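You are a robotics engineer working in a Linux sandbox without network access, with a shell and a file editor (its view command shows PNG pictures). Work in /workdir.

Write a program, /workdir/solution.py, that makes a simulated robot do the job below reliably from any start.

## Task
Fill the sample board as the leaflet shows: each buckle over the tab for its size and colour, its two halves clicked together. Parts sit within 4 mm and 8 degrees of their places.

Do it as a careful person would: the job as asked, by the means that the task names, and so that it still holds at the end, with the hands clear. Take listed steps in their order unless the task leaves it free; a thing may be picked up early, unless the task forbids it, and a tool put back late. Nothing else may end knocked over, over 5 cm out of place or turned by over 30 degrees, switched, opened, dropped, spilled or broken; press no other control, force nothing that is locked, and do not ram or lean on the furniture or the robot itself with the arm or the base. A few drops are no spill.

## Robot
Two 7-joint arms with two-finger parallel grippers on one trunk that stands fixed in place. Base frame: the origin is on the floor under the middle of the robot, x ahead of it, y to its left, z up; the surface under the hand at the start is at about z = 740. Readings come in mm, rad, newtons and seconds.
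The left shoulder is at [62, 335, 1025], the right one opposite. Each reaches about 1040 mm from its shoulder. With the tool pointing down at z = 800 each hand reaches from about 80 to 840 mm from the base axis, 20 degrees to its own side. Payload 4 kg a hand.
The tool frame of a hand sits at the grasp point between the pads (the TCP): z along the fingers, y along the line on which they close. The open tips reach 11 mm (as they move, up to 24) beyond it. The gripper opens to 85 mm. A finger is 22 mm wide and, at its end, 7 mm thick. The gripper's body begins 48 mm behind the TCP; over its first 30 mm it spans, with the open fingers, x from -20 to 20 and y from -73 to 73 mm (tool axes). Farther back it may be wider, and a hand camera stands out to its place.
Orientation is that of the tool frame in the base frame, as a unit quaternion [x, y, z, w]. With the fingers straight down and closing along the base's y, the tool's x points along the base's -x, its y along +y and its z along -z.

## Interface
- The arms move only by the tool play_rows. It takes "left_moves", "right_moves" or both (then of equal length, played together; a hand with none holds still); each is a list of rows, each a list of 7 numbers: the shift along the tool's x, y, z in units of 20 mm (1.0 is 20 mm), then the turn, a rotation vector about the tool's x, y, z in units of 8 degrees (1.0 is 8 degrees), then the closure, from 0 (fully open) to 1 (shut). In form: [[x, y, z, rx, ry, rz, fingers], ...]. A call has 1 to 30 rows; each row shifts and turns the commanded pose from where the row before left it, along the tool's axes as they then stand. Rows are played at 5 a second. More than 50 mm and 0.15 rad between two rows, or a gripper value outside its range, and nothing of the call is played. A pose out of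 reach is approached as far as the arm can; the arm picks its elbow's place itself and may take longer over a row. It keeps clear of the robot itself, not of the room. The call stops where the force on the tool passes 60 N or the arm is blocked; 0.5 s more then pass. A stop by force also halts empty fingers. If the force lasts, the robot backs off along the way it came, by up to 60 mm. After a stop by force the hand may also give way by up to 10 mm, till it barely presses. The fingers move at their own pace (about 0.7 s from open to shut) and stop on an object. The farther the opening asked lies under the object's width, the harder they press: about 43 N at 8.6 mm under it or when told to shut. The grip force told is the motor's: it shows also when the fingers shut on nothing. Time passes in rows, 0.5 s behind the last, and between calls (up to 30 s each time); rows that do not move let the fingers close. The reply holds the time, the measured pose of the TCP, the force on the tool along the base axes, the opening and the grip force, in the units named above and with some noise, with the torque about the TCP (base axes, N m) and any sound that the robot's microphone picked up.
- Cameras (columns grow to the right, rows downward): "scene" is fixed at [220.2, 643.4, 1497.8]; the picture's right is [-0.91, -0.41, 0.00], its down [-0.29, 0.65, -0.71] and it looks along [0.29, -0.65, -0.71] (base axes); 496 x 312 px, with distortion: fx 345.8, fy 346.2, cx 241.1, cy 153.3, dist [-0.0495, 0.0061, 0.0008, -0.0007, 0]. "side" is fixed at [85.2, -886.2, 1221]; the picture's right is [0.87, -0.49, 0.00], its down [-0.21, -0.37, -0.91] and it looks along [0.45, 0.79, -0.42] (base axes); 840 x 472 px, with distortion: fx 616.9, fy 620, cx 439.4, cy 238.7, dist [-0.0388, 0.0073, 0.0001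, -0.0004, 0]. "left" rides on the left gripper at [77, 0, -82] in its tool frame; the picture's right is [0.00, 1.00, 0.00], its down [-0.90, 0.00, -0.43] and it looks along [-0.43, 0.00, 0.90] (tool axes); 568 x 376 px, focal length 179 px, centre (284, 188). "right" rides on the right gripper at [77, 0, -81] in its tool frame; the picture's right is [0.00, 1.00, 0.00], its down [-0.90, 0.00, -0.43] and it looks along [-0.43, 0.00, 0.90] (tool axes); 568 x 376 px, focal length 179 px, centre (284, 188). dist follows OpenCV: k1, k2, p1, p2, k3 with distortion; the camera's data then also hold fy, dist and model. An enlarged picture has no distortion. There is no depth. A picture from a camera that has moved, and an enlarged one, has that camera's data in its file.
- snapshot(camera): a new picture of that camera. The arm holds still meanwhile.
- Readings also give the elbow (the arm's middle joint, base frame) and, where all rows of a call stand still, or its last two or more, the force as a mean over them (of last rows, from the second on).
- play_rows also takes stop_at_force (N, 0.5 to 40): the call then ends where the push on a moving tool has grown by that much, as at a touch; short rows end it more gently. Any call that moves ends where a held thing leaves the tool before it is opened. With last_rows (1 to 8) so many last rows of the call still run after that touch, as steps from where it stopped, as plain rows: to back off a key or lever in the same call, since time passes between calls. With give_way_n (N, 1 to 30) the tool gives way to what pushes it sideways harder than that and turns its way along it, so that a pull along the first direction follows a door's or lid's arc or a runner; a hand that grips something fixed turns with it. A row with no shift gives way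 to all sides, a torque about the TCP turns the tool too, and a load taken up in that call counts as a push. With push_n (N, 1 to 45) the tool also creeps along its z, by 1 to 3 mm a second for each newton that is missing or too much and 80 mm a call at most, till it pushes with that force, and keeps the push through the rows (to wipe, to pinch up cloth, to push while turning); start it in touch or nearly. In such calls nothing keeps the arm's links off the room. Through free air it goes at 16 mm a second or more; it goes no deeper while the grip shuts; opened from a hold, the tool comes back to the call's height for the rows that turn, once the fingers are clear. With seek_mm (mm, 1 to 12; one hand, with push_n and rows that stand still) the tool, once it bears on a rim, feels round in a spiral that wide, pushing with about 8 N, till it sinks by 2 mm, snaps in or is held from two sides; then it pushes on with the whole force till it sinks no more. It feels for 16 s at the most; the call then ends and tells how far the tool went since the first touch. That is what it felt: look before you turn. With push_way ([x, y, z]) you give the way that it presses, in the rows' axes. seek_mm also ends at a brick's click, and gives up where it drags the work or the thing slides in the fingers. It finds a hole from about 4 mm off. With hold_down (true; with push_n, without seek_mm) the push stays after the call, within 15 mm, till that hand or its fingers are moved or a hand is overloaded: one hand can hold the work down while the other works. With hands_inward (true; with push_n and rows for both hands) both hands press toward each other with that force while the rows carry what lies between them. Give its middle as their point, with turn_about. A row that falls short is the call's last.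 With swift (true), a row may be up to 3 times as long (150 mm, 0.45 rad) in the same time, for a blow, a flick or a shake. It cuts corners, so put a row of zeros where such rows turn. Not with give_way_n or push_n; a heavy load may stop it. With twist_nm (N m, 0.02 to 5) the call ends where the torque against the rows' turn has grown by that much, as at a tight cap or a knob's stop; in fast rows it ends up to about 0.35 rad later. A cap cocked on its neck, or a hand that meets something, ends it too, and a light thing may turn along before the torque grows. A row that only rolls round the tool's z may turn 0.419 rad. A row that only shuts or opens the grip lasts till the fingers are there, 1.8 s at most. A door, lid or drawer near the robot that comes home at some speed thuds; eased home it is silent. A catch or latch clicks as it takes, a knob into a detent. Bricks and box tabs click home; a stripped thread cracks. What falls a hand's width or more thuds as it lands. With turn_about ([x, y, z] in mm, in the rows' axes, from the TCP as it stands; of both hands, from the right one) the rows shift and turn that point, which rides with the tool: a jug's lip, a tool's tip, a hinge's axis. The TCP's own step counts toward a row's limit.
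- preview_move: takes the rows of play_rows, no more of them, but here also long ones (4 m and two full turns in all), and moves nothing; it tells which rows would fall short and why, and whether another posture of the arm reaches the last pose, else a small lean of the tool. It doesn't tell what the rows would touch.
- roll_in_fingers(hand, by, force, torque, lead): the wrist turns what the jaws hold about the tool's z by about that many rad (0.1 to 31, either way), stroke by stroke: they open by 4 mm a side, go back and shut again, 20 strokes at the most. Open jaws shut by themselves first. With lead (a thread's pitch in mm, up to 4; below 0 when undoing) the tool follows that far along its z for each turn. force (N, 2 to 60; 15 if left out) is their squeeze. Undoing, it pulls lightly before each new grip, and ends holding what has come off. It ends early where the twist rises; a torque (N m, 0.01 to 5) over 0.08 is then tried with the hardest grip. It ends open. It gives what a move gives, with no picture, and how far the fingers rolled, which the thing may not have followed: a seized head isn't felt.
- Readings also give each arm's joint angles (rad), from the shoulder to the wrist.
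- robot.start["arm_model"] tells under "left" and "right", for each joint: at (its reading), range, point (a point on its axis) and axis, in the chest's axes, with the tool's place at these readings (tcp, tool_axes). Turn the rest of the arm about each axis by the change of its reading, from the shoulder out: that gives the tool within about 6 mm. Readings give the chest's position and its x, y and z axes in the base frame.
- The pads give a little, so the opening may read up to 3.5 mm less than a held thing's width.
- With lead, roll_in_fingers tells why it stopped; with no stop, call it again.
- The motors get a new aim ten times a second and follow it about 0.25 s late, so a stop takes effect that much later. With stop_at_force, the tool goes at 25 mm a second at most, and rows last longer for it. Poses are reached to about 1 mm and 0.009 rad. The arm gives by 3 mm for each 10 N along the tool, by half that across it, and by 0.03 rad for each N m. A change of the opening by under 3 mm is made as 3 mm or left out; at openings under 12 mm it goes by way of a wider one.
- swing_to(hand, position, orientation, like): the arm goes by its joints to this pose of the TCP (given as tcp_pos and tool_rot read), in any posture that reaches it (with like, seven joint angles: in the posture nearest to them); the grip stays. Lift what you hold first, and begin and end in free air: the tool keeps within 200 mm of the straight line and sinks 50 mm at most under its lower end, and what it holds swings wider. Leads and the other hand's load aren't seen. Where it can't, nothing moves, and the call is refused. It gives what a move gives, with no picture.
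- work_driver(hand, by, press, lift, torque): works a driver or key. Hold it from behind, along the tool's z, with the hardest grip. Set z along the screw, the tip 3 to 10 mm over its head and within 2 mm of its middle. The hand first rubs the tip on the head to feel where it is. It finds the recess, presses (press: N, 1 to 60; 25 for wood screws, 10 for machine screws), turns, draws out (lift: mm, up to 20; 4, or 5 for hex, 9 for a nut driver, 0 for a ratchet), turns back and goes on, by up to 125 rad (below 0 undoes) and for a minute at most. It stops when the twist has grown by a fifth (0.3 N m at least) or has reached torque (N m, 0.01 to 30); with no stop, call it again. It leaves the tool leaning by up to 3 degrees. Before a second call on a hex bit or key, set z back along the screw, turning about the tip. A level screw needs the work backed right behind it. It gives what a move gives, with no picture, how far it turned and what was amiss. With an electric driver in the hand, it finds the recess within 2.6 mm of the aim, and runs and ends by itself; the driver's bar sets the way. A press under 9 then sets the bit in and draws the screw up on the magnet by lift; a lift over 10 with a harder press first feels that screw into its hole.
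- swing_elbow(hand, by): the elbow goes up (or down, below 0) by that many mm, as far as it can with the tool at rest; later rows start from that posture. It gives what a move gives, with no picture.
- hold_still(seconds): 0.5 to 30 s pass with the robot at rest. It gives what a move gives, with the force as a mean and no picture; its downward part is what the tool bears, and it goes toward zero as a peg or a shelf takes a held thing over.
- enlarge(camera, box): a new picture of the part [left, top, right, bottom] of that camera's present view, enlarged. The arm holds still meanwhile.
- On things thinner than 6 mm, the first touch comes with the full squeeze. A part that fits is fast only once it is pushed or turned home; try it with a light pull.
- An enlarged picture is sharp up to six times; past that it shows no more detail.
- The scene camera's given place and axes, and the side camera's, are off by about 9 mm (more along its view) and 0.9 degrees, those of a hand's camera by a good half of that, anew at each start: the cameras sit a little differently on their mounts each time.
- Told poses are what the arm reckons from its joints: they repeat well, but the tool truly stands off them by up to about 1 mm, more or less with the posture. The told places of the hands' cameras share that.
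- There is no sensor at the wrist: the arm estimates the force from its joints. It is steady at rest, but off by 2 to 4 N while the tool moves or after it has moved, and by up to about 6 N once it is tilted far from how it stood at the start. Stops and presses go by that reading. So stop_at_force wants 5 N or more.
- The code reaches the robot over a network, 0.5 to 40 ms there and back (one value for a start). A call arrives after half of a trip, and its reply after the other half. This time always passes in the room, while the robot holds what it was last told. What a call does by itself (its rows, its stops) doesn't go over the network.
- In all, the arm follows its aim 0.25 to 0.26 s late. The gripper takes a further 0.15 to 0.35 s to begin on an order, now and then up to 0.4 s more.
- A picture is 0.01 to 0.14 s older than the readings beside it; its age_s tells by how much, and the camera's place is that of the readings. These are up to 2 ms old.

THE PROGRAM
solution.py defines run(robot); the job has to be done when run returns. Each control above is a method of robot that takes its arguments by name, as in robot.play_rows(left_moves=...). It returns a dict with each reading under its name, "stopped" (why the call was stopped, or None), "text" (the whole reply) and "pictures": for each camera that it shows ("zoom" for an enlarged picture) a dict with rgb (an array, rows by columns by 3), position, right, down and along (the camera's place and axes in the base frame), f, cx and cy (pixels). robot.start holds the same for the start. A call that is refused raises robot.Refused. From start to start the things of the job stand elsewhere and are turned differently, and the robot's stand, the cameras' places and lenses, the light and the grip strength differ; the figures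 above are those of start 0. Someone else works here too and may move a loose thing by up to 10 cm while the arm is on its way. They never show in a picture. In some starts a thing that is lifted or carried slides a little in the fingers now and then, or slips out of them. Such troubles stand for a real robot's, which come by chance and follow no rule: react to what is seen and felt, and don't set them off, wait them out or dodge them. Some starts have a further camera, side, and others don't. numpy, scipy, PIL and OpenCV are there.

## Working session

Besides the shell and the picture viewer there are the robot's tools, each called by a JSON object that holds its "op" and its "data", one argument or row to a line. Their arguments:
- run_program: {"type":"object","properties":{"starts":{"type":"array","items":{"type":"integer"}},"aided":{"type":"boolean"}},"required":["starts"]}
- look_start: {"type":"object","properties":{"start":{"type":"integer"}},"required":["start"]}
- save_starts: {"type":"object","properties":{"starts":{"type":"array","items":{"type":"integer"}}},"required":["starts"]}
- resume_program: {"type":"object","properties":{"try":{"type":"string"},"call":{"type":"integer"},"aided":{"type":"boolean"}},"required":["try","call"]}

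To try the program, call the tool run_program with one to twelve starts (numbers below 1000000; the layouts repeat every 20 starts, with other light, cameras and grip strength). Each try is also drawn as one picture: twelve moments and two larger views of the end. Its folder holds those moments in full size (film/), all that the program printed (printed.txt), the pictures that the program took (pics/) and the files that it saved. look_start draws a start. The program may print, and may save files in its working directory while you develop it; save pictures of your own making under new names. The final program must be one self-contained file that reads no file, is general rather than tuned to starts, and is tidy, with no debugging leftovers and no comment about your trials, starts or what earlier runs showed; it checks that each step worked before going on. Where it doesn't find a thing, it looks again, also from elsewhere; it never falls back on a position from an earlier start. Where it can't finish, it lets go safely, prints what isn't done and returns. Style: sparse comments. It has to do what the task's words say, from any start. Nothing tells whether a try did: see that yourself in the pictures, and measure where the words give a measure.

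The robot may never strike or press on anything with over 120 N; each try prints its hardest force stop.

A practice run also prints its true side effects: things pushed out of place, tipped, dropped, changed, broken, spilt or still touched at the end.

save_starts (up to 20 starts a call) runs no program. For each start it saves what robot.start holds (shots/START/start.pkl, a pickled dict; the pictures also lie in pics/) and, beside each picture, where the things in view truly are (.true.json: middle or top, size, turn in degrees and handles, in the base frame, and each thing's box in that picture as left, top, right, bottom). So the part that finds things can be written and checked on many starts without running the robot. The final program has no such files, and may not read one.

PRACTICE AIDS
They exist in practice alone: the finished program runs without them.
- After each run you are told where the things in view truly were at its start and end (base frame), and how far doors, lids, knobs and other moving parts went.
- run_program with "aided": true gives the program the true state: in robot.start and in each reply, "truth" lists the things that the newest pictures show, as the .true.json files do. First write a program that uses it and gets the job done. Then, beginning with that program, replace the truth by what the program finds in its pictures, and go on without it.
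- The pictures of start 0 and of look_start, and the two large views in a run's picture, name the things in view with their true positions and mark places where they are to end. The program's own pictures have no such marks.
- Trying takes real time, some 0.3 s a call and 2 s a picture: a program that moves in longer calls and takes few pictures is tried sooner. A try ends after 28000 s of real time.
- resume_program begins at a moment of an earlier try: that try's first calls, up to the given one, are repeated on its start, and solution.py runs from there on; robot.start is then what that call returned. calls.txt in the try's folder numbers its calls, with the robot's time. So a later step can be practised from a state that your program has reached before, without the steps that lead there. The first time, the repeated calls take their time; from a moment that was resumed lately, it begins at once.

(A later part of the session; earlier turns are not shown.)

{"op": "run_program", "data": {
  "starts": [500,501,502,503,504,505,506,507,508,509],
  "aided": false
}}

```text
start 500: the program ran to its end; ended at 726 s after 474 calls; force stops 0; side effects: none; picture: runs/030_start500/film.png
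truly, at the start (base frame, mm): wide black buckle body middle [497.0, 213.0, 755.0], turned -94.0 degrees; wide red buckle body middle [405.0, 302.0, 755.0], turned -94.0 degrees; wide teal buckle body middle [394.0, 138.0, 755.0], turned -94.0 degrees; narrow black buckle body middle [396.0, 220.0, 754.0], turned -94.0 degrees; narrow red buckle body middle [488.0, 132.0, 754.0], turned -94.0 degrees; narrow teal buckle body middle [499.0, 296.0, 754.0], turned -94.0 degrees; wide black buckle clip middle [395.0, -442.0, 755.0], turned -94.0 degrees; wide red buckle clip middle [508.0, -285.0, 755.0], turned -94.0 degrees; wide teal buckle clip middle [502.0, -367.0, 755.0], turned -94.0 degrees; narrow black buckle clip middle [493.0, -448.0, 754.0], turned -94.0 degrees; narrow red buckle clip middle [397.0, -360.0, 754.0], turned -94.0 degrees; narrow teal buckle clip middle [402.0, -278.0, 754.0], turned -94.0 degrees; buckle clip board middle [452.0, -363.0, 744.0], turned -94.0 degrees; buckle body board middle [445.0, 217.0, 744.0], turned -94.0 degrees; buckle sample board middle [465.0, -80.0, 751.0], turned -90.0 degrees; teal cord lock barrel middle [610.0, -745.0, 764.0], turned -90.0 degrees
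truly, at the end (base frame, mm): wide black buckle body middle [547.0, 3.0, 757.0], turned -90.0 degrees; wide red buckle body middle [546.0, -80.0, 758.0], turned -90.0 degrees; wide teal buckle body middle [546.0, -164.0, 757.0], turned -90.0 degrees; narrow black buckle body middle [413.0, 3.0, 756.0], turned -90.0 degrees; narrow red buckle body middle [413.0, -80.0, 756.0], turned -90.0 degrees; narrow teal buckle body middle [413.0, -164.0, 756.0], turned -89.0 degrees; wide black buckle clip middle [523.0, 3.0, 757.0], turned -90.0 degrees; wide red buckle clip middle [523.0, -80.0, 758.0], turned -90.0 degrees; wide teal buckle clip middle [523.0, -164.0, 757.0], turned -90.0 degrees; narrow black buckle clip middle [390.0, 3.0, 756.0], turned -90.0 degrees; narrow red buckle clip middle [390.0, -80.0, 756.0], turned -90.0 degrees; narrow teal buckle clip middle [389.0, -164.0, 756.0], turned -89.0 degrees; buckle clip board middle [452.0, -363.0, 744.0], turned -94.0 degrees; buckle body board middle [445.0, 217.0, 744.0], turned -94.0 degrees
All six buckles are on their tabs and closed.

start 501: the program ran to its end; ended at 922 s after 577 calls; force stops 0; side effects: none; picture: runs/030_start501/film.png
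truly, at the start (base frame, mm): wide black buckle body middle [605.0, 409.0, 755.0], turned -87.0 degrees; wide red buckle body middle [503.0, 487.0, 755.0], turned -87.0 degrees; wide teal buckle body middle [511.0, 323.0, 755.0], turned -87.0 degrees; narrow black buckle body middle [504.0, 405.0, 754.0], turned -87.0 degrees; narrow red buckle body middle [605.0, 327.0, 754.0], turned -87.0 degrees; narrow teal buckle body middle [598.0, 491.0, 754.0], turned -87.0 degrees; wide black buckle clip middle [482.0, -239.0, 755.0], turned -88.0 degrees; wide red buckle clip middle [578.0, -71.0, 755.0], turned -88.0 degrees; wide teal buckle clip middle [581.0, -153.0, 755.0], turned -88.0 degrees; narrow black buckle clip middle [580.0, -235.0, 754.0], turned -88.0 degrees; narrow red buckle clip middle [475.0, -157.0, 754.0], turned -88.0 degrees; narrow teal buckle clip middle [472.0, -75.0, 754.0], turned -88.0 degrees; buckle clip board middle [530.0, -155.0, 744.0], turned -88.0 degrees; buckle sample board middle [565.0, 120.0, 751.0], turned -90.0 degrees; buckle body board middle [553.0, 407.0, 744.0], turned -87.0 degrees
truly, at the end (base frame, mm): wide black buckle body middle [646.0, 203.0, 758.0], turned -90.0 degrees; wide red buckle body middle [647.0, 120.0, 757.0], turned -90.0 degrees; wide teal buckle body middle [647.0, 37.0, 758.0], turned -90.0 degrees; narrow black buckle body middle [513.0, 203.0, 756.0], turned -90.0 degrees; narrow red buckle body middle [513.0, 120.0, 756.0], turned -89.0 degrees; narrow teal buckle body middle [513.0, 37.0, 756.0], turned -90.0 degrees; wide black buckle clip middle [623.0, 203.0, 758.0], turned -90.0 degrees; wide red buckle clip middle [624.0, 120.0, 757.0], turned -90.0 degrees; wide teal buckle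 clip middle [623.0, 37.0, 758.0], turned -90.0 degrees; narrow black buckle clip middle [490.0, 203.0, 756.0], turned -90.0 degrees; narrow red buckle clip middle [490.0, 119.0, 756.0], turned -89.0 degrees; narrow teal buckle clip middle [490.0, 37.0, 756.0], turned -90.0 degrees; buckle body board middle [553.0, 407.0, 744.0], turned -87.0 degrees; teal cord lock barrel middle [710.0, -545.0, 764.0], turned -90.0 degrees; buckle clip board middle [530.0, -155.0, 744.0], turned -88.0 degrees
Trying again: stopped in row 8 (left hand): the held thing left the tool; the commanded pose is now the measured one
Trying again: a finger met something beside the narrow black body
Trying again: a finger met something beside the narrow black body
Trying again: a finger met something beside the narrow black body
Trying again: a finger met something beside the narrow black body
Trying again: stopped in row 3 (right hand): the held thing left the tool; the commanded pose is now the measured one
All six buckles are on their tabs and closed.

start 502: the program ran to its end; ended at 729 s after 485 calls; force stops 0; side effects: none; picture: runs/030_start502/film.png
truly, at the start (base frame, mm): wide black buckle body middle [657.0, 307.0, 755.0], turned -85.0 degrees; wide red buckle body middle [552.0, 381.0, 755.0], turned -85.0 degrees; wide teal buckle body middle [566.0, 218.0, 755.0], turned -85.0 degrees; narrow black buckle body middle [555.0, 299.0, 754.0], turned -85.0 degrees; narrow red buckle body middle [660.0, 225.0, 754.0], turned -85.0 degrees; narrow teal buckle body middle [646.0, 389.0, 754.0], turned -85.0 degrees; wide black buckle clip middle [541.0, -338.0, 755.0], turned -94.0 degrees; wide red buckle clip middle [655.0, -182.0, 755.0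], turned -94.0 degrees; wide teal buckle clip middle [649.0, -264.0, 755.0], turned -94.0 degrees; narrow black buckle clip middle [639.0, -345.0, 754.0], turned -94.0 degrees; narrow red buckle clip middle [544.0, -256.0, 754.0], turned -94.0 degrees; narrow teal buckle clip middle [549.0, -174.0, 754.0], turned -94.0 degrees; buckle body board middle [605.0, 303.0, 744.0], turned -85.0 degrees; buckle sample board middle [615.0, 20.0, 751.0], turned -90.0 degrees; buckle clip board middle [598.0, -260.0, 744.0], turned -94.0 degrees
truly, at the end (base frame, mm): wide black buckle body middle [697.0, 103.0, 757.0], turned -90.0 degrees; wide red buckle body middle [697.0, 20.0, 758.0], turned -90.0 degrees; wide teal buckle body middle [696.0, -63.0, 757.0], turned -90.0 degrees; narrow black buckle body middle [563.0, 104.0, 756.0], turned -90.0 degrees; narrow red buckle body middle [562.0, 19.0, 756.0], turned -90.0 degrees; narrow teal buckle body middle [563.0, -63.0, 756.0], turned -90.0 degrees; wide black buckle clip middle [673.0, 103.0, 757.0], turned -90.0 degrees; wide red buckle clip middle [673.0, 20.0, 758.0], turned -90.0 degrees; wide teal buckle clip middle [672.0, -63.0, 757.0], turned -90.0 degrees; narrow black buckle clip middle [540.0, 104.0, 756.0], turned -90.0 degrees; narrow red buckle clip middle [539.0, 19.0, 756.0], turned -90.0 degrees; narrow teal buckle clip middle [539.0, -63.0, 756.0], turned -90.0 degrees; buckle body board middle [605.0, 303.0, 744.0], turned -85.0 degrees; buckle clip board middle [598.0, -260.0, 744.0], turned -94.0 degrees
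All six buckles are on their tabs and closed.

start 503: the program ran to its end; ended at 780 s after 488 calls; force stops 0; side effects: none; picture: runs/030_start503/film.png
truly, at the start (base frame, mm): wide black buckle body middle [497.0, 364.0, 755.0], turned -94.0 degrees; wide red buckle body middle [405.0, 453.0, 755.0], turned -94.0 degrees; wide teal buckle body middle [394.0, 289.0, 755.0], turned -94.0 degrees; narrow black buckle body middle [396.0, 371.0, 754.0], turned -94.0 degrees; narrow red buckle body middle [488.0, 283.0, 754.0], turned -94.0 degrees; narrow teal buckle body middle [499.0, 446.0, 754.0], turned -94.0 degrees; wide black buckle clip middle [386.0, -296.0, 755.0], turned -87.0 degrees; wide red buckle clip middle [478.0, -127.0, 755.0], turned -87.0 degrees; wide teal buckle clip middle [483.0, -208.0, 755.0], turned -87.0 degrees; narrow black buckle clip middle [484.0, -290.0, 754.0], turned -87.0 degrees; narrow red buckle clip middle [378.0, -214.0, 754.0], turned -87.0 degrees; narrow teal buckle clip middle [373.0, -132.0, 754.0], turned -87.0 degrees; buckle body board middle [445.0, 368.0, 744.0], turned -94.0 degrees; buckle sample board middle [465.0, 70.0, 751.0], turned -90.0 degrees; buckle clip board middle [432.0, -211.0, 744.0], turned -87.0 degrees; leaflet middle [788.0, 99.0, 873.0], turned -73.0 degrees
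truly, at the end (base frame, mm): wide black buckle body middle [546.0, 153.0, 757.0], turned -89.0 degrees; wide red buckle body middle [547.0, 69.0, 757.0], turned -90.0 degrees; wide teal buckle body middle [547.0, -13.0, 757.0], turned -90.0 degrees; narrow black buckle body middle [413.0, 153.0, 756.0], turned -90.0 degrees; narrow red buckle body middle [413.0, 70.0, 756.0], turned -90.0 degrees; narrow teal buckle body middle [413.0, -13.0, 756.0], turned -90.0 degrees; wide black buckle clip middle [522.0, 152.0, 757.0], turned -89.0 degrees; wide red buckle clip middle [523.0, 69.0, 757.0], turned -90.0 degrees; wide teal buckle clip middle [524.0, -13.0, 757.0], turned -90.0 degrees; narrow black buckle clip middle [389.0, 153.0, 756.0], turned -90.0 degrees; narrow red buckle clip middle [390.0, 70.0, 756.0], turned -90.0 degrees; narrow teal buckle clip middle [390.0, -13.0, 756.0], turned -90.0 degrees; buckle body board middle [445.0, 368.0, 744.0], turned -94.0 degrees; buckle clip board middle [432.0, -211.0, 744.0], turned -87.0 degrees; teal cord lock barrel middle [610.0, -595.0, 764.0], turned -90.0 degrees; red cord lock barrel middle [670.0, -595.0, 764.0], turned -90.0 degrees
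All six buckles are on their tabs and closed.

start 504: the program ran to its end; ended at 771 s after 494 calls; force stops 0; side effects: none; picture: runs/030_start504/film.png
truly, at the start (base frame, mm): wide black buckle body middle [503.0, 399.0, 755.0], turned -95.0 degrees; wide red buckle body middle [412.0, 490.0, 755.0], turned -95.0 degrees; wide teal buckle body middle [398.0, 326.0, 755.0], turned -95.0 degrees; narrow black buckle body middle [402.0, 408.0, 754.0], turned -95.0 degrees; narrow red buckle body middle [492.0, 318.0, 754.0], turned -95.0 degrees; narrow teal buckle body middle [506.0, 481.0, 754.0], turned -95.0 degrees; wide black buckle clip middle [393.0, -235.0, 755.0], turned -90.0 degrees; wide red buckle clip middle [494.0, -70.0, 755.0], turned -90.0 degrees; wide teal buckle clip middle [495.0, -152.0, 755.0], turned -90.0 degrees; narrow black buckle clip middle [492.0, -234.0, 754.0], turned -90.0 degrees; narrow red buckle clip middle [389.0, -153.0, 754.0], turned -90.0 degrees; narrow teal buckle clip middle [389.0, -71.0, 754.0], turned -90.0 degrees; buckle clip board middle [444.0, -152.0, 744.0], turned -90.0 degrees; buckle body board middle [451.0, 404.0, 744.0], turned -95.0 degrees; buckle sample board middle [465.0, 120.0, 751.0], turned -90.0 degrees; leaflet middle [868.0, 78.0, 873.0], turned -107.0 degrees
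truly, at the end (base frame, mm): wide black buckle body middle [546.0, 203.0, 757.0], turned -90.0 degrees; wide red buckle body middle [546.0, 120.0, 757.0], turned -90.0 degrees; wide teal buckle body middle [547.0, 37.0, 758.0], turned -90.0 degrees; narrow black buckle body middle [412.0, 203.0, 756.0], turned -89.0 degrees; narrow red buckle body middle [413.0, 120.0, 756.0], turned -90.0 degrees; narrow teal buckle body middle [413.0, 37.0, 756.0], turned -90.0 degrees; wide black buckle clip middle [522.0, 203.0, 757.0], turned -90.0 degrees; wide red buckle clip middle [523.0, 120.0, 757.0], turned -90.0 degrees; wide teal buckle clip middle [524.0, 37.0, 758.0], turned -90.0 degrees; narrow black buckle clip middle [388.0, 203.0, 756.0], turned -89.0 degrees; narrow red buckle clip middle [389.0, 120.0, 756.0], turned -90.0 degrees; narrow teal buckle clip middle [390.0, 38.0, 756.0], turned -90.0 degrees; buckle body board middle [451.0, 404.0, 744.0], turned -95.0 degrees; teal cord lock barrel middle [610.0, -545.0, 764.0], turned -90.0 degrees; red cord lock barrel middle [670.0, -545.0, 764.0], turned -90.0 degrees; barrel block middle [670.0, -545.0, 746.0], turned -90.0 degrees
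Trying again: stopped in row 8 (left hand): the held thing left the tool; the commanded pose is now the measured one
All six buckles are on their tabs and closed.

start 505: the program ran to its end; ended at 782 s after 505 calls; force stops 0; side effects: none; picture: runs/030_start505/film.png
truly, at the start (base frame, mm): wide black buckle body middle [460.0, 347.0, 755.0], turned -89.0 degrees; wide red buckle body middle [361.0, 428.0, 755.0], turned -89.0 degrees; wide teal buckle body middle [364.0, 264.0, 755.0], turned -89.0 degrees; narrow black buckle body middle [359.0, 346.0, 754.0], turned -89.0 degrees; narrow red buckle body middle [458.0, 265.0, 754.0], turned -89.0 degrees; narrow teal buckle body middle [456.0, 429.0, 754.0], turned -89.0 degrees; wide black buckle clip middle [323.0, -295.0, 755.0], turned -90.0 degrees; wide red buckle clip middle [424.0, -130.0, 755.0], turned -90.0 degrees; wide teal buckle clip middle [425.0, -212.0, 755.0], turned -90.0 degrees; narrow black buckle clip middle [422.0, -294.0, 754.0], turned -90.0 degrees; narrow red buckle clip middle [319.0, -213.0, 754.0], turned -90.0 degrees; narrow teal buckle clip middle [319.0, -131.0, 754.0], turned -90.0 degrees; buckle body board middle [408.0, 347.0, 744.0], turned -89.0 degrees; buckle clip board middle [374.0, -212.0, 744.0], turned -90.0 degrees; buckle sample board middle [415.0, 70.0, 751.0], turned -90.0 degrees; leaflet middle [813.0, -63.0, 873.0], turned -84.0 degrees
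truly, at the end (base frame, mm): wide black buckle body middle [496.0, 154.0, 758.0], turned -90.0 degrees; wide red buckle body middle [497.0, 71.0, 758.0], turned -91.0 degrees; wide teal buckle body middle [497.0, -14.0, 757.0], turned -90.0 degrees; narrow black buckle body middle [364.0, 153.0, 756.0], turned -90.0 degrees; narrow red buckle body middle [363.0, 69.0, 756.0], turned -90.0 degrees; narrow teal buckle body middle [363.0, -13.0, 756.0], turned -90.0 degrees; wide black buckle clip middle [473.0, 154.0, 758.0], turned -90.0 degrees; wide red buckle clip middle [473.0, 71.0, 758.0], turned -91.0 degrees; wide teal buckle clip middle [473.0, -14.0, 757.0], turned -90.0 degrees; narrow black buckle clip middle [340.0, 153.0, 756.0], turned -90.0 degrees; narrow red buckle clip middle [340.0, 69.0, 756.0], turned -90.0 degrees; narrow teal buckle clip middle [339.0, -13.0, 756.0], turned -90.0 degrees; buckle body board middle [408.0, 347.0, 744.0], turned -89.0 degrees; teal cord lock barrel middle [560.0, -595.0, 764.0], turned -90.0 degrees; buckle clip board middle [374.0, -212.0, 744.0], turned -90.0 degrees; red cord lock barrel middle [620.0, -595.0, 764.0], turned -90.0 degrees
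Trying again: the fingers missed the narrow teal body
All six buckles are on their tabs and closed.

start 506: the program ran to its end; ended at 725 s after 475 calls; force stops 0; side effects: none; picture: runs/030_start506/film.png
truly, at the start (base frame, mm): wide black buckle body middle [447.0, 255.0, 755.0], turned -90.0 degrees; wide red buckle body middle [349.0, 337.0, 755.0], turned -90.0 degrees; wide teal buckle body middle [349.0, 173.0, 755.0], turned -90.0 degrees; narrow black buckle body middle [345.0, 255.0, 754.0], turned -90.0 degrees; narrow red buckle body middle [443.0, 173.0, 754.0], turned -90.0 degrees; narrow teal buckle body middle [443.0, 337.0, 754.0], turned -90.0 degrees; wide black buckle clip middle [342.0, -388.0, 755.0], turned -95.0 degrees; wide red buckle clip middle [457.0, -233.0, 755.0], turned -95.0 degrees; wide teal buckle clip middle [450.0, -315.0, 755.0], turned -95.0 degrees; narrow black buckle clip middle [440.0, -396.0, 754.0], turned -95.0 degrees; narrow red buckle clip middle [345.0, -306.0, 754.0], turned -95.0 degrees; narrow teal buckle clip middle [351.0, -224.0, 754.0], turned -95.0 degrees; buckle clip board middle [400.0, -311.0, 744.0], turned -95.0 degrees; buckle body board middle [395.0, 255.0, 744.0], turned -90.0 degrees; leaflet middle [708.0, -36.0, 873.0], turned -80.0 degrees; buckle sample board middle [415.0, -30.0, 751.0], turned -90.0 degrees
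truly, at the end (base frame, mm): wide black buckle body middle [497.0, 53.0, 757.0], turned -90.0 degrees; wide red buckle body middle [496.0, -30.0, 757.0], turned -90.0 degrees; wide teal buckle body middle [497.0, -113.0, 758.0], turned -90.0 degrees; narrow black buckle body middle [363.0, 53.0, 756.0], turned -90.0 degrees; narrow red buckle body middle [363.0, -29.0, 756.0], turned -90.0 degrees; narrow teal buckle body middle [362.0, -113.0, 756.0], turned -90.0 degrees; wide black buckle clip middle [473.0, 53.0, 757.0], turned -90.0 degrees; wide red buckle clip middle [473.0, -30.0, 757.0], turned -90.0 degrees; wide teal buckle clip middle [473.0, -113.0, 758.0], turned -90.0 degrees; narrow black buckle clip middle [339.0, 53.0, 756.0], turned -90.0 degrees; narrow red buckle clip middle [340.0, -29.0, 756.0], turned -90.0 degrees; narrow teal buckle clip middle [339.0, -113.0, 756.0], turned -90.0 degrees; buckle clip board middle [400.0, -311.0, 744.0], turned -95.0 degrees; buckle body board middle [395.0, 255.0, 744.0], turned -90.0 degrees; teal cord lock barrel middle [560.0, -695.0, 764.0], turned -90.0 degrees; red cord lock barrel middle [620.0, -695.0, 764.0], turned -90.0 degrees
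All six buckles are on their tabs and closed.

start 507: the program ran to its end; ended at 746 s after 497 calls; force stops 0; side effects: none; picture: runs/030_start507/film.png
truly, at the start (base frame, mm): wide black buckle body middle [508.0, 301.0, 755.0], turned -89.0 degrees; wide red buckle body middle [408.0, 381.0, 755.0], turned -89.0 degrees; wide teal buckle body middle [412.0, 217.0, 755.0], turned -89.0 degrees; narrow black buckle body middle [407.0, 299.0, 754.0], turned -89.0 degrees; narrow red buckle body middle [507.0, 219.0, 754.0], turned -89.0 degrees; narrow teal buckle body middle [503.0, 383.0, 754.0], turned -89.0 degrees; wide black buckle clip middle [407.0, -342.0, 755.0], turned -93.0 degrees; wide red buckle clip middle [519.0, -185.0, 755.0], turned -93.0 degrees; wide teal buckle clip middle [514.0, -267.0, 755.0], turned -93.0 degrees; narrow black buckle clip middle [506.0, -348.0, 754.0], turned -93.0 degrees; narrow red buckle clip middle [409.0, -260.0, 754.0], turned -93.0 degrees; narrow teal buckle clip middle [414.0, -179.0, 754.0], turned -93.0 degrees; buckle clip board middle [464.0, -264.0, 744.0], turned -93.0 degrees; buckle body board middle [456.0, 300.0, 744.0], turned -89.0 degrees; buckle sample board middle [465.0, 20.0, 751.0], turned -90.0 degrees
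truly, at the end (base frame, mm): wide black buckle body middle [547.0, 103.0, 757.0], turned -90.0 degrees; wide red buckle body middle [546.0, 21.0, 757.0], turned -91.0 degrees; wide teal buckle body middle [547.0, -62.0, 758.0], turned -91.0 degrees; narrow black buckle body middle [413.0, 104.0, 756.0], turned -91.0 degrees; narrow red buckle body middle [413.0, 20.0, 756.0], turned -90.0 degrees; narrow teal buckle body middle [414.0, -63.0, 756.0], turned -90.0 degrees; wide black buckle clip middle [523.0, 103.0, 757.0], turned -90.0 degrees; wide red buckle clip middle [522.0, 21.0, 757.0], turned -91.0 degrees; wide teal buckle clip middle [523.0, -62.0, 758.0], turned -91.0 degrees; narrow black buckle clip middle [389.0, 104.0, 756.0], turned -91.0 degrees; narrow red buckle clip middle [389.0, 20.0, 756.0], turned -90.0 degrees; narrow teal buckle clip middle [390.0, -63.0, 756.0], turned -90.0 degrees; buckle body board middle [456.0, 300.0, 744.0], turned -89.0 degrees; buckle clip board middle [464.0, -264.0, 744.0], turned -93.0 degrees; teal cord lock barrel middle [610.0, -645.0, 764.0], turned -90.0 degrees; red cord lock barrel middle [670.0, -645.0, 764.0], turned -90.0 degrees
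Trying again: stopped in row 6 (right hand): the held thing left the tool; the commanded pose is now the measured one
All six buckles are on their tabs and closed.

start 508: the program ran to its end; ended at 794 s after 508 calls; force stops 0; side effects: none; picture: runs/030_start508/film.png
truly, at the start (base frame, mm): wide black buckle body middle [453.0, 371.0, 755.0], turned -90.0 degrees; wide red buckle body middle [355.0, 453.0, 755.0], turned -90.0 degrees; wide teal buckle body middle [355.0, 289.0, 755.0], turned -90.0 degrees; narrow black buckle body middle [352.0, 371.0, 754.0], turned -90.0 degrees; narrow red buckle body middle [450.0, 289.0, 754.0], turned -90.0 degrees; narrow teal buckle body middle [449.0, 453.0, 754.0], turned -90.0 degrees; wide black buckle clip middle [343.0, -291.0, 755.0], turned -94.0 degrees; wide red buckle clip middle [455.0, -134.0, 755.0], turned -94.0 degrees; wide teal buckle clip middle [450.0, -216.0, 755.0], turned -94.0 degrees; narrow black buckle clip middle [441.0, -298.0, 754.0], turned -94.0 degrees; narrow red buckle clip middle [345.0, -209.0, 754.0], turned -94.0 degrees; narrow teal buckle clip middle [350.0, -128.0, 754.0], turned -94.0 degrees; buckle clip board middle [400.0, -213.0, 744.0], turned -94.0 degrees; buckle body board middle [401.0, 371.0, 744.0], turned -90.0 degrees; buckle sample board middle [415.0, 70.0, 751.0], turned -90.0 degrees; leaflet middle [718.0, 111.0, 873.0], turned -84.0 degrees
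truly, at the end (base frame, mm): wide black buckle body middle [497.0, 153.0, 757.0], turned -90.0 degrees; wide red buckle body middle [497.0, 69.0, 757.0], turned -90.0 degrees; wide teal buckle body middle [496.0, -13.0, 757.0], turned -90.0 degrees; narrow black buckle body middle [362.0, 153.0, 756.0], turned -90.0 degrees; narrow red buckle body middle [363.0, 71.0, 756.0], turned -90.0 degrees; narrow teal buckle body middle [363.0, -13.0, 756.0], turned -90.0 degrees; wide black buckle clip middle [473.0, 153.0, 757.0], turned -90.0 degrees; wide red buckle clip middle [473.0, 69.0, 757.0], turned -90.0 degrees; wide teal buckle clip middle [473.0, -13.0, 757.0], turned -90.0 degrees; narrow black buckle clip middle [339.0, 153.0, 756.0], turned -90.0 degrees; narrow red buckle clip middle [340.0, 71.0, 756.0], turned -90.0 degrees; narrow teal buckle clip middle [340.0, -13.0, 756.0], turned -90.0 degrees; buckle body board middle [401.0, 371.0, 744.0], turned -90.0 degrees; teal cord lock barrel middle [560.0, -595.0, 764.0], turned -90.0 degrees; buckle clip board middle [400.0, -213.0, 744.0], turned -94.0 degrees; red cord lock barrel middle [620.0, -595.0, 764.0], turned -90.0 degrees
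Trying again: stopped in row 4 (right hand): the held thing left the tool; the commanded pose is now the measured one
All six buckles are on their tabs and closed.

start 509: the program ran to its end; ended at 764 s after 504 calls; force stops 0; side effects: none; picture: runs/030_start509/film.png
truly, at the start (base frame, mm): wide black buckle body middle [546.0, 357.0, 755.0], turned -92.0 degrees; wide red buckle body middle [451.0, 442.0, 755.0], turned -92.0 degrees; wide teal buckle body middle [446.0, 278.0, 755.0], turned -92.0 degrees; narrow black buckle body middle [445.0, 360.0, 754.0], turned -92.0 degrees; narrow red buckle body middle [540.0, 275.0, 754.0], turned -92.0 degrees; narrow teal buckle body middle [546.0, 439.0, 754.0], turned -92.0 degrees; wide black buckle clip middle [444.0, -297.0, 755.0], turned -90.0 degrees; wide red buckle clip middle [546.0, -133.0, 755.0], turned -90.0 degrees; wide teal buckle clip middle [546.0, -215.0, 755.0], turned -90.0 degrees; narrow black buckle clip middle [542.0, -297.0, 754.0], turned -90.0 degrees; narrow red buckle clip middle [440.0, -215.0, 754.0], turned -90.0 degrees; narrow teal buckle clip middle [440.0, -133.0, 754.0], turned -90.0 degrees; buckle clip board middle [495.0, -215.0, 744.0], turned -90.0 degrees; buckle body board middle [495.0, 358.0, 744.0], turned -92.0 degrees; buckle sample board middle [515.0, 70.0, 751.0], turned -90.0 degrees; leaflet middle [852.0, 37.0, 873.0], turned -100.0 degrees
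truly, at the end (base frame, mm): wide black buckle body middle [597.0, 153.0, 758.0], turned -90.0 degrees; wide red buckle body middle [597.0, 70.0, 757.0], turned -90.0 degrees; wide teal buckle body middle [596.0, -14.0, 757.0], turned -89.0 degrees; narrow black buckle body middle [464.0, 153.0, 756.0], turned -90.0 degrees; narrow red buckle body middle [464.0, 70.0, 756.0], turned -90.0 degrees; narrow teal buckle body middle [463.0, -14.0, 756.0], turned -90.0 degrees; wide black buckle clip middle [573.0, 153.0, 758.0], turned -90.0 degrees; wide red buckle clip middle [574.0, 70.0, 757.0], turned -90.0 degrees; wide teal buckle clip middle [573.0, -14.0, 757.0], turned -89.0 degrees; narrow black buckle clip middle [440.0, 153.0, 756.0], turned -90.0 degrees; narrow red buckle clip middle [440.0, 70.0, 756.0], turned -90.0 degrees; narrow teal buckle clip middle [439.0, -14.0, 756.0], turned -90.0 degrees; buckle body board middle [495.0, 358.0, 744.0], turned -92.0 degrees; buckle clip board middle [495.0, -215.0, 744.0], turned -90.0 degrees; teal cord lock barrel middle [660.0, -595.0, 764.0], turned -90.0 degrees
All six buckles are on their tabs and closed.
```

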